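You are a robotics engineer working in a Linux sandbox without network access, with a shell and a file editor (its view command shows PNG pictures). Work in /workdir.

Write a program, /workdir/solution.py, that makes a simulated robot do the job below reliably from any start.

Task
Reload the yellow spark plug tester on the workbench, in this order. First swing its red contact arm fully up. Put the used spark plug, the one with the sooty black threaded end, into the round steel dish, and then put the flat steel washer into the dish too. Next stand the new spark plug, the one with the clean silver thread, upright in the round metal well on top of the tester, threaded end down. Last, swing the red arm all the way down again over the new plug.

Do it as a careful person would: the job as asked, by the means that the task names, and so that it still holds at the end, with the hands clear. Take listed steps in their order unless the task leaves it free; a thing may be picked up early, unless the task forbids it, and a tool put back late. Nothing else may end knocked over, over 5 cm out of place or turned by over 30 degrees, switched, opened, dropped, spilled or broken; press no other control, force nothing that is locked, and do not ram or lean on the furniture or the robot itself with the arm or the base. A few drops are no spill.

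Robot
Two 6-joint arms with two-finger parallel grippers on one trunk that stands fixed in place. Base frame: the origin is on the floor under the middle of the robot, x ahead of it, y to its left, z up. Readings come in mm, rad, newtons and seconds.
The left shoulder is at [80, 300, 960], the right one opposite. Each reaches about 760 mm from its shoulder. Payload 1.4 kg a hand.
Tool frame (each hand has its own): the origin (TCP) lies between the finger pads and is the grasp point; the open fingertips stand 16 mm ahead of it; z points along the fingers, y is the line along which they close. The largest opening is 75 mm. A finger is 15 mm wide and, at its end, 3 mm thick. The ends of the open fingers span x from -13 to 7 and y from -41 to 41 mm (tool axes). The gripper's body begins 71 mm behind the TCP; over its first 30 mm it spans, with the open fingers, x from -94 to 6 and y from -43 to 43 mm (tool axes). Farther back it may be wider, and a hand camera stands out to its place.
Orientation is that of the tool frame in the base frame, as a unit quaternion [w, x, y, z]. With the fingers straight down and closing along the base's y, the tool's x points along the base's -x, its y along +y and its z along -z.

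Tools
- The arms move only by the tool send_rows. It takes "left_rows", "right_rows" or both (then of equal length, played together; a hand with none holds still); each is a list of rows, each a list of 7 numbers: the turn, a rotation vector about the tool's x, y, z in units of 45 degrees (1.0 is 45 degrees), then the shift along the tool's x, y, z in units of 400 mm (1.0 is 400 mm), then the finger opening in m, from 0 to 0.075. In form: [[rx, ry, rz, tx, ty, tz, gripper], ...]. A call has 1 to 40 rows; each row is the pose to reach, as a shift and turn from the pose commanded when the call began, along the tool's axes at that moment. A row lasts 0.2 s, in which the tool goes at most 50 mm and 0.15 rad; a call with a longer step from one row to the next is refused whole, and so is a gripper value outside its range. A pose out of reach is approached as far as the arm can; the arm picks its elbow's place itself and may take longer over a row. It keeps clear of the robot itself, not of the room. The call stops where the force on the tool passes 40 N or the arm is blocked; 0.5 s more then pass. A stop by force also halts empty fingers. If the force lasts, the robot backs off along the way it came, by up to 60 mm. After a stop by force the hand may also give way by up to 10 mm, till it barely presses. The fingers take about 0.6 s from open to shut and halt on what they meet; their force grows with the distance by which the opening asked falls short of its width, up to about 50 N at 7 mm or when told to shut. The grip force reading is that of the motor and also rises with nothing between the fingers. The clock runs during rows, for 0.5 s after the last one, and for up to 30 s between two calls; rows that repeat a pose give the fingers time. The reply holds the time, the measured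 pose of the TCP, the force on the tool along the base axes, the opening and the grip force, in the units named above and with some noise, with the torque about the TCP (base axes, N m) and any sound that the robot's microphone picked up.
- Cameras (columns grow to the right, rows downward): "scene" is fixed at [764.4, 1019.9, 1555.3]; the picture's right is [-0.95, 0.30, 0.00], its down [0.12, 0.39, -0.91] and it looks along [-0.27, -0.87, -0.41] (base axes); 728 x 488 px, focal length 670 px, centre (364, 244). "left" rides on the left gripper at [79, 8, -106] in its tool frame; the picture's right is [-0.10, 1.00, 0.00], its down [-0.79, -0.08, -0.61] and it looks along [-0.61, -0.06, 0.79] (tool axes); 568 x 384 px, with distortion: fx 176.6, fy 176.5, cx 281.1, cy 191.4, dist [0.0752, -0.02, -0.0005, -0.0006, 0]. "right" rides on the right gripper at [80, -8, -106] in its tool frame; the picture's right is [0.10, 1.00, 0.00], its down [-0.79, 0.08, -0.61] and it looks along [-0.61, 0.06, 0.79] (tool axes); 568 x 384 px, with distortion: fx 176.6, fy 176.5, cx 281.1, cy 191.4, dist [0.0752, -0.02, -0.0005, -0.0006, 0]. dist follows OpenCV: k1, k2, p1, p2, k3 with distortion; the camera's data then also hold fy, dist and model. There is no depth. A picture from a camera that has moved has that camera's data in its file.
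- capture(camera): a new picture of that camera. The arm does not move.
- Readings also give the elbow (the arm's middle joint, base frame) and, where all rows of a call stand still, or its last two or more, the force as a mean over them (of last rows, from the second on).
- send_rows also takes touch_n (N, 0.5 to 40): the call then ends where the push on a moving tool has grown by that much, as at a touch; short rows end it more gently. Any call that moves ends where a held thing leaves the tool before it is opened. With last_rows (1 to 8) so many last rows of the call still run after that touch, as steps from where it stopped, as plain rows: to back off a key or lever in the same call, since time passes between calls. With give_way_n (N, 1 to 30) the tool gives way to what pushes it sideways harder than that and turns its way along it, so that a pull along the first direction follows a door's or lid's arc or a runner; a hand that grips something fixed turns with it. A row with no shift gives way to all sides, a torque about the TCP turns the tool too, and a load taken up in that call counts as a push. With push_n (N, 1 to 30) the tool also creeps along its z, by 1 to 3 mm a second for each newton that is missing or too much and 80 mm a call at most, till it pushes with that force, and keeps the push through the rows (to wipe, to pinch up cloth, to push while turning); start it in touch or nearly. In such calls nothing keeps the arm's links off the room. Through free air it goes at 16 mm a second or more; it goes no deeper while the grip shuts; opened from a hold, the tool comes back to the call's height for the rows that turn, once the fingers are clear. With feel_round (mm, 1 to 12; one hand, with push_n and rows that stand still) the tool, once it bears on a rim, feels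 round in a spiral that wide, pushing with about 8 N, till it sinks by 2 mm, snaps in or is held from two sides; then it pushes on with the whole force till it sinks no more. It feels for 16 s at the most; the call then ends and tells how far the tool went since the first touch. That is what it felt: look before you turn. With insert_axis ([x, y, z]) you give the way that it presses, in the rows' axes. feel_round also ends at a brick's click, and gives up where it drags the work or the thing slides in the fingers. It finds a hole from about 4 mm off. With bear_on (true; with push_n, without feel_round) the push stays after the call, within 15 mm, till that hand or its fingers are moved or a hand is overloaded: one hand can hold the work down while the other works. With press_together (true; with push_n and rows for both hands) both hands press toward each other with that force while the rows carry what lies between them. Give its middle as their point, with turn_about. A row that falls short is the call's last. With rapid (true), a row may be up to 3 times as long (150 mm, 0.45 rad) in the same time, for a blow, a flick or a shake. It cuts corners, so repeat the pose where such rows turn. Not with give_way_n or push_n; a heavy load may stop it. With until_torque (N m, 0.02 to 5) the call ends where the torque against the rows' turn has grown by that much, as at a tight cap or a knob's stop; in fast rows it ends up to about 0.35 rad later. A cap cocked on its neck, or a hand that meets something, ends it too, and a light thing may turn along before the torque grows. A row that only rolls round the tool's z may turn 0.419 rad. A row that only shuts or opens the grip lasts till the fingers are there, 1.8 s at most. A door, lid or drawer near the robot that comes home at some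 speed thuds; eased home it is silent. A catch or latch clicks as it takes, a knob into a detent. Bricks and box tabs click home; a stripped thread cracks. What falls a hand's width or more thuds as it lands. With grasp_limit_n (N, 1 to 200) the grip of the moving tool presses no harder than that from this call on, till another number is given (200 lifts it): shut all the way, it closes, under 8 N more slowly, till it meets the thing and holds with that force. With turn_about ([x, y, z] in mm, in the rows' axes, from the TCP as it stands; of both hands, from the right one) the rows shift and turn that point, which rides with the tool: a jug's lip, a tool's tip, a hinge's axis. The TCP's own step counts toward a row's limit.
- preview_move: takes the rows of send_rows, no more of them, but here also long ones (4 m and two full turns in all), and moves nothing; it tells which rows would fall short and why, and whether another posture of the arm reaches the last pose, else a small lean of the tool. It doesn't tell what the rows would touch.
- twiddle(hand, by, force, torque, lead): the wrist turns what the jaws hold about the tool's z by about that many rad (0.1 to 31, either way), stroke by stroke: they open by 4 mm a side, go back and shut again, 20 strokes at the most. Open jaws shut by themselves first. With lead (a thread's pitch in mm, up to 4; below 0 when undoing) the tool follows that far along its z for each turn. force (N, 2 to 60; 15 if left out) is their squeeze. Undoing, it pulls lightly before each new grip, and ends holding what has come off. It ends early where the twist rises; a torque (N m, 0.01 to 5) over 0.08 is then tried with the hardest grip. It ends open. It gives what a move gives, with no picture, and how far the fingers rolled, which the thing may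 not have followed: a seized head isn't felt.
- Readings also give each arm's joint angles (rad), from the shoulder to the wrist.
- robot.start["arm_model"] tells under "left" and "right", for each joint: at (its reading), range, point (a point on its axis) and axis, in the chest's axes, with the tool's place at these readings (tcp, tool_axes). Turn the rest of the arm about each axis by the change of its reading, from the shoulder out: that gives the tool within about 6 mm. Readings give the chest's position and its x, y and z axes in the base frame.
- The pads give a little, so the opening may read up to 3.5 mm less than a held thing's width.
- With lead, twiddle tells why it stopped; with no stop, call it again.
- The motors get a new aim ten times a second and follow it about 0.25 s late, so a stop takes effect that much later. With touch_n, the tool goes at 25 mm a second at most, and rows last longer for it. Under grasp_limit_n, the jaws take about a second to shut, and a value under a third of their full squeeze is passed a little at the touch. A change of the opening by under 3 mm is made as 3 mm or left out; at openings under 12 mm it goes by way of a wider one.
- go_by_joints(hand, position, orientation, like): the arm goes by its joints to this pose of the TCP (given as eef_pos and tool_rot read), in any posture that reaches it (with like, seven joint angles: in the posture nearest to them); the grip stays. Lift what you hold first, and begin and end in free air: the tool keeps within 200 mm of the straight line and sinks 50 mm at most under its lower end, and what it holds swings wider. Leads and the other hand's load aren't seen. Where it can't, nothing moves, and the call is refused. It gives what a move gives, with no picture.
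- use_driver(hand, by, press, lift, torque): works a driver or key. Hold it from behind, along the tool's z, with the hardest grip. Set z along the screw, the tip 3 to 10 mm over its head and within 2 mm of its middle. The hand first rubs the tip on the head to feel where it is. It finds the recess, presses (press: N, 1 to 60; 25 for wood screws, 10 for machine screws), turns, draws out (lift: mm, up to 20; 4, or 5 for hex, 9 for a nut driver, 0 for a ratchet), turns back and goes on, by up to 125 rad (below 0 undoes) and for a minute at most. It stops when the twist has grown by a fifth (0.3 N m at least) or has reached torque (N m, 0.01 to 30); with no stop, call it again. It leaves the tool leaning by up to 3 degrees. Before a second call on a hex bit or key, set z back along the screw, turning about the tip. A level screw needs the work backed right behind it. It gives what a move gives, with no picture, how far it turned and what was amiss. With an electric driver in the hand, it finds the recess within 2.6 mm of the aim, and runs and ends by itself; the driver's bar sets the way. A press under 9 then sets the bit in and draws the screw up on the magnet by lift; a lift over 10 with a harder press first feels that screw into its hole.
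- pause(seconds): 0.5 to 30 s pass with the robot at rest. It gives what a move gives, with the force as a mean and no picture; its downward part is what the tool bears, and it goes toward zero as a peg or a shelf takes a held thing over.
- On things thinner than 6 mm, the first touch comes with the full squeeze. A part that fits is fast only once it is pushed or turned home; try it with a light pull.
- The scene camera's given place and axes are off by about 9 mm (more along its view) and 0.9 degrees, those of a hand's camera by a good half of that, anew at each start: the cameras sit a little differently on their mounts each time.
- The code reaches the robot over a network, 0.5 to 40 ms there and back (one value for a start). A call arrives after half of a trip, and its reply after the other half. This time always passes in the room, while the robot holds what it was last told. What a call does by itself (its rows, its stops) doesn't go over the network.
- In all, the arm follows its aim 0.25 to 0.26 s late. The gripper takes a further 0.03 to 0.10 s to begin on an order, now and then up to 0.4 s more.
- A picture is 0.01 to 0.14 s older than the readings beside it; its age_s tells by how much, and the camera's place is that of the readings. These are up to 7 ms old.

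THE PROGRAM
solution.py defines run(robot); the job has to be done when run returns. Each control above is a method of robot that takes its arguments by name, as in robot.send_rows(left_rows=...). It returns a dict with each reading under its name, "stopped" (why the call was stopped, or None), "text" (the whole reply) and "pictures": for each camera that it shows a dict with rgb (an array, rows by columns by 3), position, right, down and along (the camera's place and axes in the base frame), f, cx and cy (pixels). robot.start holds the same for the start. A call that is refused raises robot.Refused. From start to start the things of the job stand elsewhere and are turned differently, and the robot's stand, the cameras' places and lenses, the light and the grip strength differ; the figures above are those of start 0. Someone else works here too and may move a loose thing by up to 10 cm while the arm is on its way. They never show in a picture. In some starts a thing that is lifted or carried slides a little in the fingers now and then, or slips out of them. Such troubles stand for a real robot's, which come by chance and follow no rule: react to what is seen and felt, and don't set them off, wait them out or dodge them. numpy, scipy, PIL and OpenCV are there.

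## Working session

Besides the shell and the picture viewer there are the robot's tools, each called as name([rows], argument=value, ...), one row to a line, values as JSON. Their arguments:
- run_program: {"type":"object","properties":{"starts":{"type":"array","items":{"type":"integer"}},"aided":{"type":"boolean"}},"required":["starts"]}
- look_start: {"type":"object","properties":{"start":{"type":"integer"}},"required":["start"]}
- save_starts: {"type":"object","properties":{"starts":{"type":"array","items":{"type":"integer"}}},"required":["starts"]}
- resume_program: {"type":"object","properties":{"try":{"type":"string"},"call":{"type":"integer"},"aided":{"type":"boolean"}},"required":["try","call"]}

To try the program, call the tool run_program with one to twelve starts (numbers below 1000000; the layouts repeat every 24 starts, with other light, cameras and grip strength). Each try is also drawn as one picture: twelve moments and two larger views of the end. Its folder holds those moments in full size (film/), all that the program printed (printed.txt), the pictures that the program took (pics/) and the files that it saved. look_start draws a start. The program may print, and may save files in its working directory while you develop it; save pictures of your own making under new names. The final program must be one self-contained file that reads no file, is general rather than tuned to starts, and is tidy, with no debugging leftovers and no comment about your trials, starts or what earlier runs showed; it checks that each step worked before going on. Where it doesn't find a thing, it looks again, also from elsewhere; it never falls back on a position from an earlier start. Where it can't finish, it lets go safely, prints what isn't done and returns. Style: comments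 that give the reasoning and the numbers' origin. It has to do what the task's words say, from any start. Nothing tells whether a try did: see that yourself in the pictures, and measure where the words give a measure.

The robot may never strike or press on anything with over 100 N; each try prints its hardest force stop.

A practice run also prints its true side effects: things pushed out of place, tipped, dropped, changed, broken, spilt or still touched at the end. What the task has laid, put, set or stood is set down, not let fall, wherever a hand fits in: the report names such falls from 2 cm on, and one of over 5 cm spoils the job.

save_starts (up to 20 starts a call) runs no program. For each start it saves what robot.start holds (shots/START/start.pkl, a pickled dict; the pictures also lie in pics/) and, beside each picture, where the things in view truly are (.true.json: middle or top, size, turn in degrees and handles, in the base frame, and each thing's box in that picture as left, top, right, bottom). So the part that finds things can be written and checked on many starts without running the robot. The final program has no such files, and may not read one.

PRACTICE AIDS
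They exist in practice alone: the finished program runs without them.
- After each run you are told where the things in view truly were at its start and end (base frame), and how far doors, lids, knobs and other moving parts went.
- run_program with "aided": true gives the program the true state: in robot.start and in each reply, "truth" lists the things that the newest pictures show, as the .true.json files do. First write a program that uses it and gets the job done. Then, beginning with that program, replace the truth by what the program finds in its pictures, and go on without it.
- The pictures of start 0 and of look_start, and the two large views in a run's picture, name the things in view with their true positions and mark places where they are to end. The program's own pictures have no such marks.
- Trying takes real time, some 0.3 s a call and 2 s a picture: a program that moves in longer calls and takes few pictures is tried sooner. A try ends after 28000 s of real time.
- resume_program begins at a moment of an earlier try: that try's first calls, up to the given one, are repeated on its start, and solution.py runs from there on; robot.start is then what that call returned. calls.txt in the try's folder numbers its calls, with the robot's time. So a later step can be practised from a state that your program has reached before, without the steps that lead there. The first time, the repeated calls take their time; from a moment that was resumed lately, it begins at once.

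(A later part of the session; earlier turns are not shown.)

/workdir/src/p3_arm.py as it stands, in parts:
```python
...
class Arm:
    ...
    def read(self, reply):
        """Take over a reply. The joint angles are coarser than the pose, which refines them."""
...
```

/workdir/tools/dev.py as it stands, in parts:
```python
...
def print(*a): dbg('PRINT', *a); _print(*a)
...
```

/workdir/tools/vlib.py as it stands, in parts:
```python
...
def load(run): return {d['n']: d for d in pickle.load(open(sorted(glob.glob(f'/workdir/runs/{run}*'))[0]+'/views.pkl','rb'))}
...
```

run_program(starts=[1002,1010], aided=true)

```text
start 1002: the program ran to its end; ended at 440 s after 185 calls; force stops 0; side effects: none; picture: runs/031_start1002/film.png
truly, at the start (base frame, mm): tester contact arm middle [621.0, 35.0, 1035.0], turned to -4.0 degrees (shut 0.0, open 110.0); sooty spark plug middle [621.0, 90.0, 970.0], turned -180.0 degrees; parts dish middle [562.0, -118.0, 921.0], turned 7.0 degrees; washer middle [514.0, 1.0, 901.0], turned 94.0 degrees; new spark plug middle [646.0, 250.0, 910.0], turned 90.0 degrees; tester well top [621.0, 35.0, 959.0], turned 150.0 degrees; cleaner start key middle [684.0, 445.0, 944.0], slid to -0.0 (shut 0.0, open 2.0); test key middle [648.0, 100.0, 960.0], slid to -0.0 (shut 0.0, open 2.0); spark plug tester middle [630.0, 70.0, 968.0], turned -120.0 degrees; bench grinder switch middle [735.0, -310.0, 928.0], turned to -7.0 degrees (shut -7.0, open 7.0); right workbench drawer middle [697.0, 21.0, 778.0], slid to 0.0 (shut 0.0, open 415.0); ultrasonic cleaner middle [773.0, 500.0, 975.0], turned -90.0 degrees; bench grinder wheels middle [810.0, -310.0, 1025.0], turned to 0.0 degrees (shut 0.0, open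 180.0)
truly, at the end (base frame, mm): tester contact arm middle [622.0, 34.0, 1036.0], turned to -1.8 degrees (shut 0.0, open 110.0); sooty spark plug middle [550.0, -151.0, 924.0], turned 99.0 degrees; parts dish middle [562.0, -118.0, 921.0], turned 8.0 degrees; washer middle [531.0, -116.0, 915.0], turned 64.0 degrees; new spark plug middle [622.0, 36.0, 994.0], turned 90.0 degrees; tester well top [622.0, 34.0, 959.0], turned 150.0 degrees; cleaner start key middle [684.0, 445.0, 944.0], slid to -0.0 (shut 0.0, open 2.0); test key middle [649.0, 100.0, 960.0], slid to -0.0 (shut 0.0, open 2.0); spark plug tester middle [631.0, 70.0, 968.0], turned -120.0 degrees; bench grinder switch middle [735.0, -310.0, 928.0], turned to -7.0 degrees (shut -7.0, open 7.0)
truly, parts that move: tester contact arm turns from 0 (shut) to 110 (open) degrees: -4 at the start, -4 to 110 on the way, -1.8 at the end; cleaner start key slides from 0 (shut) to 2 (open) mm: -0 at the start, -0 to -0 on the way, -0 at the end; test key slides from 0 (shut) to 2 (open) mm: -0 at the start, -0 to -0 on the way, -0 at the end; bench grinder switch turns from -7 (shut) to 7 (open) degrees: -7 at the start, -7 to -7 on the way, -7 at the end; right workbench drawer slides from 0 (shut) to 415 (open) mm: 0 at the start, 0 to 0 on the way, 0 at the end; bench grinder wheels turns from 0 (shut) to 180 (open) degrees: 0 at the start, 0 to 0 on the way, 0 at the end; cleaner lid turns from 0 (shut) to 105 (open) degrees: -0 at the start, -0 to -0 on the way, -0 at the end
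Trying to stand the new plug in the well: the new plug isn't properly in the fingers.
Trying to stand the new plug in the well: the new plug isn't properly in the fingers.
Trying to stand the new plug in the well: the new plug isn't where it was.
The tester is reloaded.

start 1010: the program ran to its end; ended at 711 s after 290 calls; force stops 0; side effects: none; picture: runs/031_start1010/film.png
truly, at the start (base frame, mm): tester contact arm middle [571.0, -65.0, 1035.0], turned to -4.0 degrees (shut 0.0, open 110.0); sooty spark plug middle [571.0, -10.0, 970.0], turned -180.0 degrees; parts dish middle [633.0, -286.0, 921.0], turned -70.0 degrees; washer middle [463.0, -187.0, 901.0], turned 94.0 degrees; new spark plug middle [596.0, 150.0, 910.0], turned 90.0 degrees; tester well top [571.0, -65.0, 959.0], turned 150.0 degrees; spark plug tester middle [580.0, -30.0, 968.0], turned -120.0 degrees; ultrasonic cleaner middle [723.0, 400.0, 975.0], turned -90.0 degrees; sanding block middle [540.0, 620.0, 915.0], turned -100.0 degrees; right workbench drawer middle [647.0, -79.0, 778.0], slid to 0.0 (shut 0.0, open 415.0); test key middle [598.0, 0.0, 960.0], slid to -0.0 (shut 0.0, open 2.0); cleaner lid middle [719.0, 400.0, 1054.0], turned to -0.0 degrees (shut 0.0, open 105.0); bench grinder wheels middle [760.0, -410.0, 1025.0], turned to 0.0 degrees (shut 0.0, open 180.0)
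truly, at the end (base frame, mm): tester contact arm middle [571.0, -65.0, 1036.0], turned to -2.1 degrees (shut 0.0, open 110.0); sooty spark plug middle [616.0, -281.0, 924.0], turned 135.0 degrees; parts dish middle [623.0, -301.0, 921.0], turned -80.0 degrees; washer middle [610.0, -322.0, 915.0], turned 57.0 degrees; new spark plug middle [571.0, -65.0, 993.0], turned 87.0 degrees; tester well top [571.0, -65.0, 959.0], turned 150.0 degrees; cleaner start key middle [634.0, 345.0, 944.0], slid to -0.0 (shut 0.0, open 2.0); bench grinder switch middle [685.0, -410.0, 928.0], turned to -7.0 degrees (shut -7.0, open 7.0); spark plug tester middle [580.0, -30.0, 968.0], turned -120.0 degrees; cleaner lid middle [719.0, 400.0, 1054.0], turned to -0.0 degrees (shut 0.0, open 105.0); bench grinder wheels middle [760.0, -410.0, 1025.0], turned to 0.0 degrees (shut 0.0, open 180.0); ultrasonic cleaner middle [723.0, 400.0, 975.0], turned -90.0 degrees; test key middle [597.0, 0.0, 960.0], slid to -0.0 (shut 0.0, open 2.0)
truly, parts that move: tester contact arm turns from 0 (shut) to 110 (open) degrees: -4 at the start, -4 to 110 on the way, -2.1 at the end; right workbench drawer slides from 0 (shut) to 415 (open) mm: 0 at the start, 0 to 0 on the way, 0 at the end; test key slides from 0 (shut) to 2 (open) mm: -0 at the start, -0 to -0 on the way, -0 at the end; cleaner lid turns from 0 (shut) to 105 (open) degrees: -0 at the start, -0 to -0 on the way, -0 at the end; bench grinder wheels turns from 0 (shut) to 180 (open) degrees: 0 at the start, 0 to 0 on the way, 0 at the end; cleaner start key slides from 0 (shut) to 2 (open) mm: -0 at the start, -0 to -0 on the way, -0 at the end; bench grinder switch turns from -7 (shut) to 7 (open) degrees: -7 at the start, -7 to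 -7 on the way, -7 at the end
Trying to put the used plug into the dish: the used plug isn't where it was.
Trying to put the used plug into the dish: the used plug isn't where it was.
Trying to put the used plug into the dish: the used plug isn't where it was.
Trying to put the used plug into the dish: the dish isn't where it was.
Trying to put the used plug into the dish: the dish isn't to be seen.
Trying to put the used plug into the dish: the dish isn't where it was.
The tester is reloaded.
```

```bash
cd /workdir && grep -nE "PRINT|take|spot|closed|closing|in dish" runs/031_start1002/dbg.txt | cut -c1-170; echo; grep -nE "PRINT|take|spot|closed|closing" runs/031_start1010/dbg.txt | cut -c1-170
```

```text
22:[20]   spot dish 0.69 [ 568.9 -116.4 941. ] off [ 1.1  0.  20. ] (tilt 0)
50:[20]   in dish? new plug 0.24
53:[20]   in dish? new plug 0.26
56:[20]   spot new plug 0.96 [654.1 250.8 910.5] off [-0.9 -0.1  0.5] (tilt 90)
82:[20]   in dish? used plug 0.24
85:[20]   in dish? used plug 0.26
88:[20]   spot used plug 1.13 [629.7 90.3 970.5] off [ 1.1 -0.8  0.5] (tilt 90)
89:[20]   in dish? washer 0.13
90:[20]   in dish? washer 0.12
91:[20]   spot washer 0.96 [519.8 3.9 901.4] off [-1.   0.9  0.4] (tilt 0)
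106:[32] take used plug right grip 40.00 1.00
111:[34]   spot used plug 0.94 [631.2 89.9 970.5] off [1.4 0.7 0.5] (tilt 90)
115:[40]   spot used plug 0.00 None off 
116:[40]   in dish? used plug 0.00
117:[40]   spot used plug 0.00 None off 
119:[41]   closing [0.2 2. 0.5] [-0.2 0.6 0. ]
120:[42] closed 10.90 seat [10.5 0. 5.6] seen [11.9 0.8 1.8] tip -0.65
125:[46]   spot dish 0.67 [ 568.8 -120. 941. ] off [-0.8 -1.6 20. ] (tilt 0)
130:[55]   spot dish 0.60 [ 574.2 -121. 941. ] off [ 4.6 -2.6 20. ] (tilt 0)
131:[55]   in dish? used plug 0.40
132:[55]   spot used plug 0.86 [ 574.2 -160. 924.5] off [ 17.7 -15.6   0.5] (tilt 90)
134:[55] take washer right grip 30.00 1.00
138:[57]   spot washer 0.95 [522. 1.6 901.4] off [-0.3  0.8  0.4] (tilt 0)
141:[63]   spot washer 0.55 [523.8 2.5 901.4] off [1.6 1.7 0.4] (tilt 0)
142:[64]   closing [-1. -1.2 0.2] [0.1 0. 0.2]
143:[65] closed 23.40 seat [ 5. 0. 15.5] seen [ 1. 1.2 17.9] tip 0.09
148:[69]   spot dish 0.70 [ 568.1 -119.4 941. ] off [-1.5 -0.9 20. ] (tilt 0)
153:[78]   spot dish 0.70 [ 568.2 -119.6 941. ] off [-1.4 -1.2 20. ] (tilt 0)
154:[78]   in dish? washer 0.65
155:[78]   spot washer 0.60 [ 539.2 -116.6 915.4] off [ 0.6 -0.3  0.4] (tilt 0)
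159:[79] take new plug left grip 45.00 1.00
164:[81]   spot new plug 0.86 [650.5 249.3 910.5] off [-5.1  0.2  0.5] (tilt 90)
168:[87]   spot new plug 0.00 None off 
169:[87]   spot new plug 0.00 None off 
171:[88]   closing [-2.9 0.4 -0.8] [ 0.3 -0.4 0.3]
172:[89] closed 11.50 seat [11.6 0. -3.6] seen [11. 0. -2.7] tip 0.14
180:[100]   spot new plug 0.00 None off 
181:[100]   spot new plug 0.59 [503.2 312.4 910.5] off [-20.4  56.6   0.5] (tilt 90)
187:[102]   spot new plug 1.43 [523.5 255.7 910.5] off [-0.1 -0.1  0.5] (tilt 90)
189:[102] take new plug left grip -10.00 1.00
194:[104]   spot new plug 1.22 [523.3 256.7 910.5] off [-0.3  0.9  0.5] (tilt 90)
200:[110]   spot new plug 1.12 [523.9 257. 910.5] off [0.3 1.2 0.5] (tilt 90)
201:[111]   closing [ 0.4 1.1 -3.2] [-0.1 -0.4 0.2]
202:[112] PRINT Trying to stand the new plug in the well: the new plug isn't properly in the fingers.
204:[114] take new plug left grip -10.00 1.00
209:[116]   spot new plug 1.26 [522.7 256.1 910.5] off [-0.9  0.3  0.5] (tilt 90)
213:[121]   spot new plug 1.29 [522.5 256.8 910.5] off [-1.1  1.   0.5] (tilt 90)
214:[122]   closing [-5.5 -0.8 -7. ] [-1.8 0.6 -0.4]
215:[123] PRINT Trying to stand the new plug in the well: the new plug isn't properly in the fingers.
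218:[125] take new plug left grip -15.00 -1.00
223:[127]   spot new plug 0.44 [501.8 228.5 910.5] off [-14.8 -27.3   0.5] (tilt 90)
228:[127]   spot new plug 0.85 [499.5 304.5 910.5] off [-17.1  48.6   0.5] (tilt 90)
230:[127] PRINT Trying to stand the new plug in the well: the new plug isn't where it was.
236:[129]   spot new plug 1.38 [515.3 256. 910.5] off [-1.3  0.2  0.5] (tilt 90)
238:[129] take new plug left grip -15.00 1.00
242:[131]   spot new plug 0.00 None off 
244:[131]   spot new plug 0.73 [519.1 267.9 910.5] off [ 2.5 12.1  0.5] (tilt 90)
250:[137]   spot new plug 0.72 [519. 267.4 910.5] off [ 2.4 11.6  0.5] (tilt 90)
251:[137]   spot new plug 0.59 [514.4 257.2 910.5] off [-2.2  1.3  0.5] (tilt 90)
253:[138]   closing [ 0.4 -2.3 0.1] [0.9 0.4 0.2]
254:[139] closed 11.70 seat [6.6 0. 8.1] seen [ 8.7 -1.8 8.4] tip -0.09
311:[185] PRINT The tester is reloaded.

22:[20]   spot dish 0.53 [ 608.8 -298.1 941. ] off [ 1.9 -2.4 20. ] (tilt 0)
41:[20]   spot new plug 1.04 [588.5 141.2 910.5] off [-0.8 -0.3  0.5] (tilt 90)
53:[20]   spot used plug 1.08 [558.7 -17.7 970.5] off [ 1.4 -0.5  0.5] (tilt 90)
55:[20]   spot washer 1.15 [ 441.3 -189.1 901.4] off [-0.2  0.2  0.4] (tilt 0)
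70:[32] take used plug right grip 45.00 1.00
74:[34]   spot used plug 0.00 None off 
76:[34]   spot used plug 0.00 None off 
78:[34] PRINT Trying to put the used plug into the dish: the used plug isn't where it was.
82:[36]   spot used plug 0.00 None off 
89:[39]   spot used plug 1.23 [557.8 -18. 970.5] off [ 0.5 -0.8  0.5] (tilt 90)
92:[40] take used plug right grip 30.00 1.00
96:[42]   spot used plug 0.00 None off 
98:[42]   spot used plug 0.00 None off 
100:[42] PRINT Trying to put the used plug into the dish: the used plug isn't where it was.
104:[44]   spot used plug 0.00 None off 
112:[47]   spot used plug 1.23 [557.6 -17.8 970.5] off [ 0.3 -0.6  0.5] (tilt 90)
115:[48] take used plug right grip 45.00 1.00
119:[50]   spot used plug 0.00 None off 
121:[50]   spot used plug 0.00 None off 
123:[50] PRINT Trying to put the used plug into the dish: the used plug isn't where it was.
127:[52]   spot used plug 0.00 None off 
134:[55]   spot used plug 1.23 [557.5 -17.6 970.5] off [ 0.3 -0.4  0.5] (tilt 90)
137:[56] take used plug right grip 10.00 1.00
141:[58]   spot used plug 0.00 None off 
142:[58]   spot used plug 0.00 None off 
147:[64]   spot used plug 0.00 None off 
149:[64]   spot used plug 0.00 None off 
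151:[65]   closing [-0.8 1.1 0.6] [-0. 0.4 0.5]
152:[66] closed 11.20 seat [ 6. 0. 10.1] seen [ 7.1 -0.4 10.7] tip 0.39
156:[70]   spot dish 0.16 [ 568.6 -290.4 941. ] off [-38.3   5.2  20. ] (tilt 0)
157:[70]   spot dish 0.25 [ 715.1 -235.6 941. ] off [108.2  60.1  20. ] (tilt 0)
159:[70] PRINT Trying to put the used plug into the dish: the dish isn't where it was.
171:[83]   spot dish 0.21 [ 807.8 -221.2 941. ] off [203.   78.4  20. ] (tilt 0)
175:[85]   spot dish 0.28 [ 607.1 -305.8 941. ] off [ 2.3 -6.2 20. ] (tilt 0)
179:[87]   spot dish 0.28 [ 794.6 -220.2 941. ] off [189.8  79.3  20. ] (tilt 0)
183:[89]   spot dish 0.22 [ 607.7 -301.6 941. ] off [ 2.9 -2.  20. ] (tilt 0)
189:[91]   spot dish 0.33 [ 607.3 -302.4 941. ] off [ 2.5 -2.8 20. ] (tilt 0)
194:[94]   spot dish 0.17 [654. 393.1 941. ] off [ 49.2 692.6  20. ] (tilt 0)
198:[97]   spot dish 0.25 [ 654.8 -338.4 941. ] off [ 50.  -38.8  20. ] (tilt 0)
202:[100]   spot dish 0.31 [654.8 395.1 941. ] off [ 54.1 696.5  20. ] (tilt 0)
208:[103]   spot dish 0.20 [707.2 296.1 941. ] off [106.6 597.5  20. ] (tilt 0)
212:[105]   spot dish 0.24 [ 542.6 -242.2 941. ] off [-58.1  59.2  20. ] (tilt 0)
216:[108]   spot dish 0.19 [732.8 -20. 941. ] off [132.1 281.4  20. ] (tilt 0)
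220:[111]   spot dish 0.29 [ 774.8 -260.4 941. ] off [174.1  41.   20. ] (tilt 0)
225:[114]   spot dish 0.00 None off 
226:[114] PRINT Trying to put the used plug into the dish: the dish isn't to be seen.
232:[117]   spot dish 0.34 [ 602.8 -301.6 941. ] off [ 2.1 -0.2 20. ] (tilt 0)
236:[119]   spot dish 0.47 [ 600.2 -308. 941. ] off [ 0.5 -6.6 20. ] (tilt 0)
244:[121]   spot used plug 0.50 [ 599.2 -292. 924.5] off [119.6 -13.   14.5] (tilt 90)
250:[123]   spot used plug 0.52 [ 609.2 -327. 924.5] off [129.6 -48.   14.5] (tilt 90)
257:[125]   spot used plug 0.95 [ 479.1 -279.2 910.5] off [-0.5 -0.2  0.5] (tilt 90)
259:[125] take used plug right grip 35.00 1.00
264:[127]   spot used plug 0.90 [ 477.7 -279.2 910.5] off [-1.8 -0.2  0.5] (tilt 90)
267:[133]   spot used plug 0.00 None off 
269:[133]   spot used plug 0.00 None off 
271:[134]   closing [-4.3 -0.2 0.5] [-0.9 0.2 0.6]
272:[135] closed 11.20 seat [9.8 0. 2.4] seen [10.6 4.7 2.9] tip 0.40
277:[139]   spot dish 0.30 [ 603.3 -306.4 941. ] off [ 3.6 -5.  20. ] (tilt 0)
278:[139]   spot dish 0.34 [ 601.1 -303.1 941. ] off [ 1.4 -1.8 20. ] (tilt 0)
280:[139] PRINT Trying to put the used plug into the dish: the dish isn't where it was.
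290:[150]   spot dish 0.26 [ 604.1 -309.1 941. ] off [ 3.6 -2.7 20. ] (tilt 0)
294:[152]   spot dish 0.33 [ 597. -317.9 941. ] off [-0.3 -6.7 20. ] (tilt 0)
299:[154]   spot dish 0.28 [ 789.8 -236.6 941. ] off [192.5  74.7  20. ] (tilt 0)
303:[156]   spot dish 0.33 [ 598.5 -311.9 941. ] off [ 1.2 -0.7 20. ] (tilt 0)
307:[158]   spot dish 0.66 [ 596.8 -314.6 941. ] off [-0.4 -3.3 20. ] (tilt 0)
315:[160]   spot used plug 0.63 [ 599.8 -303.6 924.5] off [118.2 -24.5  14.5] (tilt 90)
321:[162]   spot used plug 0.55 [ 591.8 -335.6 924.5] off [110.2 -56.5  14.5] (tilt 90)
328:[164]   spot used plug 0.92 [ 481.3 -278.6 910.5] off [-0.3  0.5  0.5] (tilt 90)
330:[164] take used plug right grip 35.00 1.00
334:[166]   spot used plug 0.91 [ 479.8 -279.1 910.5] off [-1.8 -0.   0.5] (tilt 90)
338:[172]   spot used plug 0.00 None off 
341:[172]   spot used plug 0.00 None off 
343:[173]   closing [-4. -1.8 0.4] [-1.1 0.5 0.8]
344:[174] closed 11.60 seat [9.8 0. 2.3] seen [10.3 4.7 3. ] tip 0.40
349:[178]   spot dish 0.29 [ 596.9 -318.6 941. ] off [-0.3 -7.3 20. ] (tilt 0)
350:[178]   spot dish 0.27 [ 601.1 -320.9 941. ] off [ 3.9 -9.7 20. ] (tilt 0)
356:[187]   spot dish 0.25 [ 601.6 -312.9 941. ] off [ 5.3 -2.7 20. ] (tilt 0)
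357:[187]   spot dish 0.25 [ 601.5 -312.9 941. ] off [ 5.2 -2.7 20. ] (tilt 0)
360:[187]   spot used plug 1.46 [ 588.8 -294.6 924.5] off [-1.2 -0.6  0.5] (tilt 90)
362:[187] take washer right grip 40.00 1.00
366:[189]   spot washer 0.99 [ 442.5 -189.4 901.4] off [ 1.  -0.2  0.4] (tilt 0)
370:[195]   spot washer 0.17 [ 434.2 -178.7 901.4] off [-7.3 10.5  0.4] (tilt 0)
371:[195]   spot washer 0.00 None off 
373:[196]   closing [ 0.7 -0.1 0.8] [-0.3 0.3 -0.3]
374:[197] closed 23.10 seat [ 5.3 0. 15.5] seen [ 6.5 -0.3 15.6] tip 0.84
378:[201]   spot dish 0.56 [ 596.2 -310.3 941. ] off [-0.1 -0.1 20. ] (tilt 0)
382:[210]   spot dish 0.54 [ 596.1 -311.9 941. ] off [-0.2 -1.7 20. ] (tilt 0)
384:[210]   spot washer 0.43 [ 584.1 -333.9 915.4] off [ 1.7 -3.3  0.4] (tilt 0)
386:[210]   spot washer 0.43 [ 584.1 -333.9 915.4] off [ 1.7 -3.3  0.4] (tilt 0)
390:[211] take new plug left grip 40.00 1.00
395:[213]   spot new plug 0.72 [586.3 142.5 910.5] off [-3.   1.   0.5] (tilt 90)
398:[213]   spot new plug 0.73 [590.2 143.2 910.5] off [0.8 1.7 0.5] (tilt 90)
403:[219]   spot new plug 0.64 [585.5 141.1 910.5] off [-3.9 -0.5  0.5] (tilt 90)
404:[219]   spot new plug 0.58 [593.5 140. 910.5] off [ 4.2 -1.5  0.5] (tilt 90)
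406:[220]   closing [-0.3 1.7 -0.2] [ 1.1 -0. -0. ]
407:[221] closed 11.60 seat [10.9 0. 0.2] seen [10.9 -1.5 0.4] tip -0.02
416:[232]   spot new plug 0.80 [483.8 140.8 910.5] off [0.7 1.5 0.5] (tilt 90)
418:[232]   spot new plug 0.80 [483.8 139.8 910.5] off [0.6 0.5 0.5] (tilt 90)
425:[234]   spot new plug 1.12 [482.4 139.3 910.5] off [-0.8 -0.   0.5] (tilt 90)
427:[234] take new plug left grip -10.00 1.00
432:[236]   spot new plug 1.07 [483. 139.5 910.5] off [-0.2  0.3  0.5] (tilt 90)
438:[242]   spot new plug 0.95 [483.7 140.4 910.5] off [0.6 1.1 0.5] (tilt 90)
439:[243]   closing [-5.2 1.2 -0.5] [-1.2 -0. -0.7]
440:[244] closed 11.60 seat [5.9 0. 8.1] seen [8.7 5.7 8.5] tip -0.66
497:[290] PRINT The tester is reloaded.
```

```bash
cd /workdir && cat src/p5_loose.py
```

```text
def climb(score, start, steps):
    """Pattern search for the highest score; gives the best numbers and their score."""
    offsets = np.r_[[0 * start], np.diag(steps), -np.diag(steps)]
    halvings = 0
    while halvings < 5:
        trials = start + offsets / 2 ** halvings
        scores = score(trials)
        halvings += scores.max() < scores[0] + 1e-3
        start = trials[scores.argmax()]
    return start, scores.max()


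def summits(grid, scores, count):
    """The grid's points at the highest local maxima of the scores."""
    scores = scores.astype(np.float32)
    tops = (scores >= cv2.dilate(scores, np.ones((5, 5)))) & (scores > 0.15)
    return grid[tops][np.argsort(-scores[tops])[:count]]


def mean_of(values, weights, unseen=0.0):
    """Weighted mean that tends to `unseen` where there is hardly any weight."""
    return ((values * weights).sum(-1) + 2 * unseen) / (weights.sum(-1) + 2)


def plug_cover(eye, rays, middles, axes):
    """Draw plugs: how far (mm) each ray passes inside each section's silhouette, and how much
    of its pixel that section takes, both shaped (section, plug, ray)."""
    cosine = np.clip(axes @ rays.T, -0.995, 0.995)
    sine = np.sqrt(1 - cosine ** 2)
    off = eye - middles
    aside = np.abs(np.cross(axes, off) @ rays.T) / sine
    station = ((off * axes).sum(1)[:, None] - cosine * (off @ rays.T)) / sine ** 2
    cosine, sine, aside, station = np.array([cosine, sine, aside, station], np.float32)
    depths = []
    for start, end, radius in PLUG_SECTIONS:
        cap = np.sqrt(np.maximum(radius ** 2 - aside ** 2, 0)) * np.abs(cosine)
        depths.append(np.minimum(radius - aside,
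                                 np.minimum(station - start, end - station) * sine + cap))
    depths = np.array(depths)
    cover = np.clip(0.5 + depths / 1.5, 0, 0.999)
    # The sections nearer to the eye hide the others.
    through = np.where(cosine > 0, np.cumprod(1 - cover, 0), np.cumprod(1 - cover[::-1], 0)[::-1])
    return depths, cover * through / (1 - cover)


def edge_field(images):
    """Gradients as squared complex numbers, so that an edge's direction counts but not which of
    its sides is the lighter."""
    first, second = np.gradient(images, axis=(-2, -1))
    return (first + 1j * second) ** 2


class Patch:
    """The part of a picture round a point, in which drawn plugs are compared with it."""
    SIZE = 64       # samples each way, 1.5 mm apart

    def __init__(self, view, middle):
        ahead = unit(middle - view.place)
        side = unit(np.cross(ahead, view.axes[:, 1]))
        a, b = combinations(*[1.5 * (np.arange(self.SIZE) - self.SIZE / 2)] * 2)
        points = middle + times(a, side) + times(b, np.cross(ahead, side))
        pixels = view.project(points)
        self.eye, self.rays = view.place, unit(points - view.place)
        self.shown = view.shows(pixels) & view.in_frame(pixels)
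        self.neutral, self.light = sample(view.neutral, pixels), sample(view.light, pixels)
        layers = np.array([self.light, 2.5 * sample(view.grey, pixels)])
        edges = edge_field(layers.reshape(2, self.SIZE, -1)).reshape(2, -1)
        self.edges = edges.sum(0) / (np.abs(edges).sum(0) + 0.06 ** 2)   # wood grain stays below

    def match(self, middles, axes, by_colour=True):
        """Up to 1 for edges where they belong, and 1 for neutral colour within the silhouette
        only. The colour tells something only against wood or paint."""
        depths, cover = plug_cover(self.eye, self.rays, middles, axes)
        whole, ceramic = cover.sum(0), cover[1] + cover[2]
        around = np.clip(3 + depths.max(0) / 1.5, 0, 1) - whole
        edges = edge_field(np.reshape([whole, ceramic], (2, -1, self.SIZE, self.SIZE))).sum(0)
        edges = edges.reshape(whole.shape) * self.shown
        return ((edges @ self.edges.conj()).real / (np.abs(edges).sum(-1) + 5)
                + by_colour * (mean_of(self.neutral, whole * self.shown)
                               - mean_of(self.neutral, around * self.shown, 1)))

    def details(self, middle, axis):
        """For each section of a plug, the share that is in sight and its light."""
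        cover = plug_cover(self.eye, self.rays, middle[None], axis[None])[1][:, 0]
        return mean_of(self.shown, cover), mean_of(self.light, cover ** 4 * self.shown)


def ring_contrast(view, middles, radius_on, radius_off):
    """Fall of neutral colour from one level circle to another, at 24 bearings, and which of
    them are in sight."""
    spokes = heading(np.arange(24) * 15 * DEG)
    on, off = (view.project(middles[..., None, :] + r * spokes) for r in (radius_on, radius_off))
    return sample(view.neutral, on) - sample(view.neutral, off), view.shows(on) & view.shows(off)


def ring_edges(view, middles, radius):
    """How well the picture's edges follow a level circle, up to 1. Slopes are taken in square
    cells of 2.4 mm round it."""
    spokes = heading(np.linspace(0, 2 * np.pi, round(2 * np.pi * radius / 2.4) + 1))
    pixels = view.project(middles[..., None, None, :] + times(radius + np.array([-1.2, 1.2]),
                                                              spokes[:, None]))
    layers = np.array([sample(view.light, pixels), 2.5 * sample(view.grey, pixels)])
    across = np.diff(layers[..., 1:, :] + layers[..., :-1, :])[..., 0] / 2
    across, along = (across ** 2).sum(0), (np.diff(layers.mean(-1)) ** 2).sum(0)
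    return ((across - along) / (across + along + 0.065 ** 2)       # wood grain stays below
            * view.shows(pixels[..., 1:, 1, :])).mean(-1)


def grip_axes(lean, side):
    """A grip's frame in the tool's: x along a plug towards its thread, y across the fingers and
    z down onto what it lies on. Side 1 has the thread on the camera's side; a positive lean
    lowers the camera."""
    return turn(lean * EYE[1]) * [side, side, 1]


def pad_in(grip):
    """Points round the pad: their x in a grip's frame, and their z, 0 at the lowest one."""
    steps = np.linspace(0, len(PAD) - 1, 400)
    points = np.array([np.interp(steps, range(len(PAD)), column) for column in PAD.T]).T
    return (points @ grip[::2, ::2]).T


def tip_depth(axes, opening):
    """How far below the TCP the lower fingertip ends."""
    return ((-axes[..., 2, ::2] @ PAD[1:].T).max(-1)
            + np.abs(axes[..., 2, 1]) * (opening / 2 + TIP_THICK))


class Thing:
    """A loose thing that is round about an axis and made of cylinders (from, to, radius)."""
    sections = ()
    height = 0.0        # of its middle above what it lies on
    grid_step = 2.5     # of the search for it
    least_match = 0.0   # above the scores of look-alikes, on wood or paint and in the dish
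    least_match_in_dish = 0.0
    weight = 0.0

    def __init__(self, name):
        self.name, self.place, self.axis = name, None, UP
        self.known = False      # whether place and axis can still be relied on

    def rims(self, place, axis):
        return np.vstack([circle(place + station * axis, axis, radius)
                          for *stations, radius in self.sections for station in stations])

    def distance(self, points):
        along = (points - self.place) @ self.axis
        aside = norm(points - self.place - times(along, self.axis))
        return np.min([np.hypot(np.maximum(aside - radius, 0), along - np.clip(along, start, end))
                       for start, end, radius in self.sections], 0)

    def match(self, view, middles):
        raise NotImplementedError

    def is_still_in(self, view):
        """Whether it matches at least faintly where it was, as it does in the hand's shadow."""
        middle, score = climb(lambda trials: self.match(view, trials), self.place, [2, 2, 0])
        dbg('  still', score, middle - self.place)  # DBG
        return score > 0.6 * self.least_match and norm(middle - self.place) < 5

    def candidates(self, view, grid, allowed):
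        """Where on the grid's level a picture may show it: score, middle and axis of each."""
        scores = np.zeros(grid.shape[:2])
        allowed = allowed & view.in_frame(view.project(grid))
        if allowed.any():
            scores[allowed] = self.match(view, grid[allowed])
        for start in summits(grid, scores, 3):
            middle, score = climb(lambda trials: self.match(view, trials), start,
                                  self.grid_step * np.array([0.5, 0.5, 0]))
            yield score, middle, UP


class Dish(Thing):
    sections = ((-DISH_HEIGHT, 0.0, DISH_RADIUS),)
    height, grid_step, least_match = DISH_HEIGHT, 6, 0.4

    def match(self, view, middles):
        total = 0
        for band in (2, 8):     # the narrow band makes the match sharp, the wide one leads to it
            fall, shown = ring_contrast(view, middles, DISH_RADIUS - band, DISH_RADIUS + band)
            total += (fall * shown).sum(-1) / np.maximum(shown.sum(-1), 14) / 2
        return total

    def distance(self, points):
        profile = np.stack([norm((points - self.place)[..., :2]), points[..., 2]], -1)
        middle, corner, rim = np.array([[0, DISH_FLOOR - 2], [DISH_FLOOR_RADIUS, DISH_FLOOR - 2],
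                                        [DISH_RADIUS - 1, self.place[2]]])
        wall = np.minimum(rod_distance(profile, corner, rim),
                          rod_distance(profile, rim * [1, 0], rim))
        return np.minimum(rod_distance(profile, middle, corner), wall) - 2

    def covers(self, points, margin=0.0):
        return norm((points - self.place)[..., :2]) < DISH_RADIUS + margin

    def best_inside(self, view, thing):
        """Score, middle and axis of a thing's best match on the dish's floor. Steel on steel
        shows only by its edges; they are correlated with those of a drawing."""
        grid = level_grid(self.place, (72, 72), 1, DISH_FLOOR + thing.height)
        pixels, rays = view.project(grid), unit(grid - view.place)
        at_rim, at_floor = (grid + times((height - grid[..., 2]) / rays[..., 2], rays)
                            for height in (self.place[2], DISH_FLOOR))
        shown = (view.shows(pixels) & self.covers(at_rim, -4)
                 & self.covers(at_floor, DISH_FLOOR_RADIUS - DISH_RADIUS + 3))
        edges = edge_field(sample(view.light, pixels))
        edges = shown * edges / (np.abs(edges) + 0.035 ** 2)
        axes = thing.lying_axes(6)
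        drawn = edge_field(thing.drawn(view.place, grid, grid[72, 72], axes))
        scores = np.fft.ifft2(np.fft.fft2(edges) * np.fft.fft2(drawn).conj()).real
        scores = np.fft.fftshift(scores, (1, 2)) / np.abs(drawn).sum((1, 2), keepdims=True)
        best, x, y = np.unravel_index(scores.argmax(), scores.shape)
        return scores.max(), grid[x, y], axes[best]


class Washer(Thing):
    sections = ((-WASHER_THICK / 2, WASHER_THICK / 2, WASHER_RADIUS),)
    height, least_match, least_match_in_dish = WASHER_THICK / 2, 0.45, 0.48
    # Only 2 mm of the fingertips hold it; from a hard grip, it would shoot off if it slipped.
    width, opening, squeeze = 2 * WASHER_RADIUS, 40.0, 8
    # Steep fingers have more of their tips beside the thin rim.
    grips = [(grip_axes(lean * DEG, 1), (lean / 20) ** 2) for lean in range(0, 50, 5)]

    def match(self, view, middles):
        outer, shown = ring_contrast(view, middles, WASHER_RADIUS - 2, WASHER_RADIUS + 3)
        inner = ring_contrast(view, middles, WASHER_HOLE + 2, WASHER_HOLE - 3)[0]
        sharp = ring_contrast(view, middles, WASHER_RADIUS - 0.5, WASHER_RADIUS + 1.5)[0]
        colour = ((0.8 * np.minimum(outer, 1.5 * inner) + 0.2 * sharp) * shown).mean(-1)
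        # Where it mirrors the yellow tester, it has the wood's colour and only its edges show.
        edges = np.minimum(*(ring_edges(view, middles, r) for r in (WASHER_RADIUS, WASHER_HOLE)))
        return np.maximum(colour, edges) + 0.25 * np.minimum(colour, edges)

    @staticmethod
    def lying_axes(step):
        return UP[None]

    def drags(self):
        """The ways in which a fingertip can drag it, and where that bears: in the hole."""
        return [(way, self.place - self.height * UP) for way in heading(np.arange(12) * 30 * DEG)]

    @staticmethod
    def drawn(eye, grid, middle, axes):
        radius = norm(grid - middle)[None]
        return np.clip(0.5 + np.minimum(WASHER_RADIUS - radius, radius - WASHER_HOLE) / 1.5, 0, 1)

    def seat(self, grip, axes):
        """Its middle in the tool frame, with the pads' lowest part on its diameter."""
        along, down = pad_in(grip)
        beside = along[down > down.max() - self.height]
        return grip @ [(beside.min() + beside.max()) / 2, 0, down.max() - self.height]


class Plug(Thing):
    sections = PLUG_SECTIONS
    height, least_match, least_match_in_dish, weight = PLUG_LYING, 0.85, 0.4, 0.45
    width, opening, squeeze = 2 * CERAMIC[2], 44.0, 40
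    # The pad's sloping back edge leaves less room on the ceramic when it faces the hexagon.
    grips = [(grip_axes(lean * DEG, side), ((lean + 10) / 35) ** 2 + (side < 0))
             for lean in range(-25, 50, 5) for side in (1, -1)]

    def __init__(self, name, sooty):
        super().__init__(name)
        self.sooty, self.twin = sooty, None

    @staticmethod
    def lying_axes(step):
        return heading(np.arange(0, 360, step) * DEG)

    def drags(self):
        """The ways in which a fingertip can drag it, and where that bears: behind a shoulder."""
        top = self.place + CERAMIC[2] * UP
        return [(self.axis, top + (HEXAGON[0] - 4) * self.axis),
                (-self.axis, top + (SHELL[1] + 4) * self.axis)]

    @staticmethod
    def drawn(eye, grid, middle, axes):
        cover = plug_cover(eye, unit(grid - eye).reshape(-1, 3), middle[None], axes)[1]
        return cover.sum(0).reshape((-1,) + grid.shape[:2])

    def seat(self, grip, axes):
        """Its middle in the tool frame when the fingers, at these tool axes, reach down to what
        it lies on and take the ceramic 3 mm short of the hexagon."""
        along, down = pad_in(grip)
        sine = np.minimum(np.abs(axes[..., 2, 1]), 0.9)
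        depth = down.max() - (self.height - sine * (self.width / 2 + TIP_THICK)) / np.sqrt(
            1 - sine ** 2)
        beside = down > depth[..., None] - np.sqrt(HEXAGON[2] ** 2 - CERAMIC[2] ** 2)
        middle = np.where(beside, along, -np.inf).max(-1) + 3 - HEXAGON[0]
        return times(middle, grip[:, 0]) + times(depth, grip[:, 2])

    def match(self, view, middles):
        return Patch(view, self.place).match(middles, np.broadcast_to(self.axis, middles.shape))

    def hold_in(self, views, place, axes, hold):
        """How it sits in the fingers of a hand at this pose, where it may have slid or swung
        from the given hold: the score, the new hold and the swing. The pads keep it in their
        middle plane, which leaves two shifts and a turn about the middle of the ceramic."""
        def held(trials):
            ways = turn(times(trials[..., 1], EYE[1])) @ hold[1]
            return hold[0] + trials * [1, 0, 1] + np.mean(CERAMIC[:2]) * (hold[1] - ways), ways

        def match(trials):      # in doubt, it hasn't slid
            middles, ways = held(trials)
            return (np.mean([patch.match(place + middles @ axes.T, ways @ axes.T, by_colour=False)
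                             for patch in patches], 0) - 0.004 * norm(trials * [1, 12, 1]))

        patches = [Patch(view, place + axes @ hold[0]) for view in views]
        found = []
        for swings in np.split(np.arange(-16, 17) * 6 * DEG, 3):
            trials = np.array(combinations(np.arange(-9, 10, 3), swings, np.arange(-8, 9, 2))).T
            found.append(climb(match, trials[match(trials).argmax()], [1.5, 0.05, 1.5]))
        dbg('  holds', *[f"{b * [1, 1 / DEG, 1]} {s:.2f}" for b, s in found])  # DBG
        best, score = max(found, key=lambda each: each[1])
        return score, held(best), best[1]

    def candidates(self, view, grid, allowed):
        def pose(trials):
            return trials * [1, 1, 0] + grid[0, 0] * UP, heading(trials[..., 2])

        pixels = view.project(grid)
        neutral = sample(view.neutral, pixels) * view.shows(pixels)
        spots = cv2.GaussianBlur(neutral, (0, 0), 2) - 1.6 * cv2.GaussianBlur(neutral, (0, 0), 10)
        yaws, shifts = combinations(np.arange(0, 360, 20) * DEG, [-14, -4, 6, 16])
        for spot in summits(grid, spots * allowed, 4):
            patch = Patch(view, spot)
            trials = spot * [1, 1, 0] + times(shifts, heading(yaws)) + times(yaws, UP)
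            scores = patch.match(*pose(trials))
            if scores.max() < 0.4:
                continue
            # Which end is which, and where it ends, shows only once the axis fits closely.
            best, _ = climb(lambda t: patch.match(*pose(t)), trials[scores.argmax()], [3, 3, 0.12])
            slides, flips = combinations(np.arange(-24, 25, 2), [0, np.pi])
            trials = best + times(slides, heading(best[2])) + times(flips, UP)
            best, score = climb(lambda t: patch.match(*pose(t)),
                                trials[patch.match(*pose(trials)).argmax()], [1.5, 1.5, 0.06])
            shown, light = patch.details(*pose(best))
            soot = light[2] - light[5]
            if score > 0.7: dbg('  plug?', score, pose(best)[0], best[2] / DEG, 'shown', shown, 'ceramic', light[2], 'soot', soot)  # DBG
            if self.known and norm(pose(best)[0] - self.place) < 25:
                is_this = True
            elif shown[5] > 0.6:
                is_this = (soot > 0.8) == self.sooty
            else:
                is_this = self.twin.known
            if is_this and shown[2:4].min() > 0.5 and light[2] > -0.6:
                yield score, *pose(best)
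```

```bash
cd /workdir && cat tools/show.py tools/vlib.py; sed -n 1,110p src/p2_view.py
```

```text
exec(open('/workdir/tools/vlib.py').read())
V=load(sys.argv[1]); ns=[min(V,key=lambda n:abs(n-int(a)-0.1)) for a in sys.argv[2:]]
sheet([full(V[n]) for n in ns], 2 if len(ns) in (2,4) else min(3,len(ns)))
import sys,pickle,json,glob,time
exec(''.join(open(f).read() for f in sorted(glob.glob('/workdir/src/p[1-9]*.py'))))
np.set_printoptions(precision=1, suppress=True, linewidth=200)
def dbg(*a): pass
View.pixel_size=lambda s,p: norm(p-s.place)/s.focal[0]
def mk(d):
    v=View(d['pic'],d['place'],d['axes']); v.unhidden=d['unhidden'].copy(); v.develop(d['wood']); return v
def crop(v,p,half=45,out=130,layers=('rgb','neutral','light'),draw=None):
    c=v.project(np.array(p,float)); h=half/v.pixel_size(np.array(p,float))*1.15
    xs=np.linspace(-h,h,out); px=np.stack(np.meshgrid(c[0]+xs,c[1]+xs),-1); r=[]
    for l in layers:
        im=sample(getattr(v,l),px)
        if l=='light': im=(im+2)/2.6
        if l!='rgb': im=np.dstack([im*255]*3); im[...,0]=np.where(v.shows(px),im[...,0],120)
        im=np.clip(im,0,255).astype(np.uint8)[...,::-1].copy()
        if draw is not None and l==layers[0]:
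            for q in (v.project(draw)-c+h)/(2*h)*(out-1): cv2.circle(im,(int(round(q[0])),int(round(q[1]))),0,(0,255,0),-1)
        r.append(im)
    return np.hstack(r)
def sheet(ims,cols,fn='view/a.png'):
    while len(ims)%cols: ims.append(ims[0]*0)
    cv2.imwrite(fn,np.vstack([np.hstack(ims[i:i+cols]) for i in range(0,len(ims),cols)]))
def load(run): return {d['n']: d for d in pickle.load(open(sorted(glob.glob(f'/workdir/runs/{run}*'))[0]+'/views.pkl','rb'))}
def full(d, scale=1.0):
    im=np.ascontiguousarray(np.asarray(d['pic']['rgb'])[...,::-1]); im=np.clip(im*(150/d['wood'][0]),0,255).astype(np.uint8)
    cs=cv2.findContours(1-d['unhidden'],cv2.RETR_LIST,cv2.CHAIN_APPROX_SIMPLE)[0]; cv2.drawContours(im,cs,-1,(255,255,0),1)
    im=np.ascontiguousarray(im[::-1,::-1]); cv2.putText(im,f"{d['n']} {d['hand']}",(5,20),0,0.6,(0,255,0),2)
    return cv2.resize(im,None,fx=scale,fy=scale,interpolation=cv2.INTER_AREA)
# ---- Pictures ----------------------------------------------------------------------------------
YELLOW, DARK = 0, 1     # layers of View.contrast


class View:
    """A picture with its camera's pose. Colours are taken relative to the bench's wood, which
    cancels the light and the camera's colour cast."""

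    def __init__(self, picture, place, axes):
        self.rgb = np.asarray(picture["rgb"], np.float32)
        self.focal = np.array([picture["f"], picture.get("fy", picture["f"])])
        self.centre = np.array([picture["cx"], picture["cy"]]) - 0.5     # to pixel middles
        self.lens = np.array(picture.get("dist", np.zeros(5)), float)[:4]
        self.place, self.axes = place, axes
        self.unhidden = np.ones(self.rgb.shape[:2], np.uint8)

    def project(self, points, place=None, axes=None):
        local = (points - (self.place if place is None else place)) @ (
            self.axes if axes is None else axes)
        flat = local[..., :2] / np.maximum(local[..., 2:], 1e-3)
        # The lens's polynomial folds back beyond the picture's corners, so it is held there.
        x, y = np.clip(flat[..., 0], -2, 2), np.clip(flat[..., 1], -2, 2)
        r2 = np.minimum(x * x + y * y, 4.3)
        k1, k2, p1, p2 = self.lens
        skew = np.stack([2 * p1 * x * y + p2 * (r2 + 2 * x * x),
                         2 * p2 * x * y + p1 * (r2 + 2 * y * y)], -1)
        return self.centre + self.focal * (times(1 + k1 * r2 + k2 * r2 * r2, flat) + skew)

    def without(self, bodies):
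        """This view less what convex bodies hide, each given by its corners."""
        view = copy.copy(self)
        view.unhidden = self.unhidden.copy()
        for corners in bodies:
            if ((corners - self.place) @ self.axes[:, 2]).min() > 0:
                hull = cv2.convexHull(self.project(corners).round().astype(np.int32))
                cv2.fillConvexPoly(view.unhidden, hull, 0)
                cv2.polylines(view.unhidden, [hull], True, 0, 3)
        return view

    def shows(self, pixels):
        return (sample(self.unhidden, pixels) > 0) & self.in_frame(pixels)

    def in_frame(self, pixels, margin=4):
        return ((pixels > margin) & (pixels < np.array(self.rgb.shape[1::-1]) - margin)).all(-1)

    def wood_colour(self, known):
        """Median colour of the bench within the arms' reach, most of which is bare. Once the
        colour is roughly known, only what resembles it counts."""
        pixels = self.project(level_grid((600, 0), (100, 330), 8, BENCH))
        colours = sample(self.rgb, pixels)[self.shows(pixels)] + 0.5
        warmth = np.log(colours[:, 0] / colours[:, 2])
        if known is None:
            return np.median(colours[warmth < 1.1], axis=0)     # the yellow paint has 1.5
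        alike = ((np.abs(warmth - np.log(known[0] / known[2])) < 0.16)
                 & (np.abs(np.log(colours[:, 1] / known[1])) < 0.5))
        return np.median(colours[alike], axis=0) if alike.sum() > 200 else known

    def develop(self, wood):
        red, green, blue = cv2.split(cv2.GaussianBlur(self.rgb / wood, (0, 0), 0.6))
        self.contrast = np.dstack([red - blue, -red])
        self.light = np.log((red + green + blue) / 3 + 0.05)
        # Greyness is 0 for wood, also in knots and shadows, 0.18 for steel and ceramic and -0.5
        # for the tester's paint. Redness is 0.1 for that paint and 0.5 for the lever.
        self.grey = (blue - red) / (blue + red + 0.04)
        self.red = (red - green) / (red + green + 0.1)
        self.neutral = np.clip(self.grey / 0.11 - 0.2, 0, 1)


def sample(image, pixels):
    """The image's values at these pixels; 0 outside of it."""
    flat = np.clip(pixels.reshape(-1, 2), -9, 9999).astype(np.float32)
    rows = np.pad(flat, ((0, -len(flat) % 1024), (0, 0))).reshape(-1, 1024, 2)
    values = cv2.remap(image, rows, None, cv2.INTER_LINEAR)
    return values.reshape((-1,) + image.shape[2:])[:len(flat)].reshape(
        pixels.shape[:-1] + image.shape[2:])


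class Outline:
    """Points on a body's edges, each with the edge's direction, the way out of the body and
    the contrast layer that falls on that way."""

    def __init__(self):
        self.points, self.along, self.out = (np.zeros((0, 3)) for _ in range(3))
        self.layer = np.zeros(0, int)

    def add_line(self, a, b, count, out, layer):
        a, b = np.asarray(a, float), np.asarray(b, float)
        self.points = np.r_[self.points, a + times((np.arange(count) + 0.5) / count, b - a)]
        self.along = np.r_[self.along, np.tile(unit(b - a), (count, 1))]
        self.out = np.r_[self.out, np.tile(out, (count, 1))]
        self.layer = np.r_[self.layer, [layer] * count]

    def add_box(self, middle, half, rounding, eye, counts, layer):
        """The silhouette of a box with rounded edges; counts are the points per x, y, z edge."""
        inner = EYE * (half - rounding)
        for i in np.flatnonzero(counts):
            for one, other in zip(*combinations([1, -1], [1, -1])):
                u, v = one * inner[i - 1], other * inner[i - 2]
                for out in grazing(middle + u + v, EYE[i], rounding, eye):
                    if out @ u >= 0 and out @ v >= 0:
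                        on = middle + u + v + rounding * out
                        self.add_line(on - inner[i], on + inner[i], counts[i], out, layer)

    def moved(self, place, axes):
        self.points = place + self.points @ axes.T
        self.along, self.out = self.along @ axes.T, self.out @ axes.T
        return self

    def drawn(self, view, place=None, axes=None):
        """Pixels of the points and the outward normals of their edges in the picture."""
```

```bash
cd /workdir && python3 tools/show.py 031_start1010 34 39 70 85 119 158 && python3 - <<'E'
exec(open('/workdir/tools/vlib.py').read())
V=load('031_start1010')
for n,d in V.items(): print(n,d['hand'],np.array(d['wood']), round(float(np.log(d['wood'][0]/d['wood'][2])),2), end=' | ')
E
```

```text
4 left [200.3 170.5 127. ] 0.46 | 6 left [192.9 162.7 120. ] 0.47 | 8 left [213.7 181.7 136.1] 0.45 | 10 left [203.3 173.2 129.7] 0.45 | 13 right [254.8 246.5 188.1] 0.3 | 15 right [255.  248.4 188.9] 0.3 | 17 right [255.2 253.9 195.9] 0.26 | 19 right [255.1 254.5 202.5] 0.23 | 22 left [171.8 143.1 104.3] 0.5 | 32 right [255.2 254.9 211.8] 0.19 | 34 right [255.4 255.2 229.5] 0.11 | 36 right [255.4 255.3 249.5] 0.02 | 39 left [165.9 138.1 101.2] 0.49 | 42 right [255.4 255.3 244.6] 0.04 | 44 right [255.4 255.3 242.4] 0.05 | 47 left [165.8 137.1 100. ] 0.51 | 50 right [255.3 255.3 231. ] 0.1 | 52 right [255.3 255.3 231. ] 0.1 | 55 left [145.6 120.6  87.6] 0.51 | 58 right [255.4 255.4 244.7] 0.04 | 64 right [255.4 255.3 228.2] 0.11 | 70 right [255.3 255.  215.9] 0.17 | 83 right [255.3 255.  211.4] 0.19 | 85 right [255.3 255.  211.4] 0.19 | 87 right [254.8 254.6 209.8] 0.19 | 89 right [255.2 255.  227.7] 0.11 | 91 right [255.2 255.  227.7] 0.11 | 94 left [197.4 165.9 122.5] 0.48 | 97 right [255.5 255.3 206.7] 0.21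 | 100 left [212.4 181.1 135.6] 0.45 | 103 right [255.3 255.2 225.1] 0.13 | 105 right [255.3 255.2 225.1] 0.13 | 108 left [184.6 156.9 116.6] 0.46 | 111 right [255.3 254.5 198.7] 0.25 | 114 left [183.3 156.1 115.5] 0.46 | 117 right [255.1 254.2 196.4] 0.26 | 119 right [255.2 248.7 187.3] 0.31 | 121 right [255.2 248.7 187.3] 0.31 | 123 right [255.1 247.8 186.3] 0.31 | 125 right [254.6 245.3 181.6] 0.34 | 127 right [254.6 245.3 181.6] 0.34 | 133 right [254.6 245.3 181.6] 0.34 | 139 right [255.2 247.8 188.5] 0.3 | 150 right [255.  253.5 194.8] 0.27 | 152 right [255.2 254.5 196. ] 0.26 | 154 right [247.  227.7 191. ] 0.26 | 156 right [255.1 251.8 191.3] 0.29 | 158 right [254.6 229.4 172.4] 0.39 | 160 right [253.8 228.4 170.7] 0.4 | 162 right [254.6 240.3 179.5] 0.35 | 164 right [254.6 245.  181.1] 0.34 | 166 right [255.1 244.9 182.6] 0.33 | 172 right [254.9 240.1 179.8] 0.35 | 178 right [255.2 249.5 187.5] 0.31 | 187 right [254.9 252.5 195.7] 0.26 | 189 right [255.1 254.1 197.6] 0.26 | 195 right [254.8 245.3 188.9] 0.3 | 201 right [254.8 245.3 188.9] 0.3 | 210 right [254.8 245.3 188.9] 0.3 | 213 left [185.2 158.3 117.2] 0.46 | 219 left [202.2 172.5 129.3] 0.45 | 232 left [227.3 194.2 145. ] 0.45 | 234 left [203.2 172.5 128.6] 0.46 | 236 left [219.5 186.7 140.3] 0.45 | 242 left [218.7 186.2 140. ] 0.45 | 248 right [255.3 255.  210.7] 0.19 | 249 left [218.7 186.2 140. ] 0.45 | 250 right [255.3 255.3 219.6] 0.15 | 252 left [218.7 186.2 140. ] 0.45 | 253 right [255.4 255.3 224.6] 0.13 | 258 right [255.4 255.3 229.5] 0.11 | 260 right [255.5 255.4 238.5] 0.07 | 262 right [255.4 255.3 225.8] 0.12 | 264 right [255.4 255.2 220. ] 0.15 | 269 right [255.4 255.3 226.4] 0.12 | 271 right [255.4 255.2 218.5] 0.16 | 274 left [218.7 186.2 140. ] 0.45 | 289 right [255.4 255.3 229.1] 0.11 | 
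```

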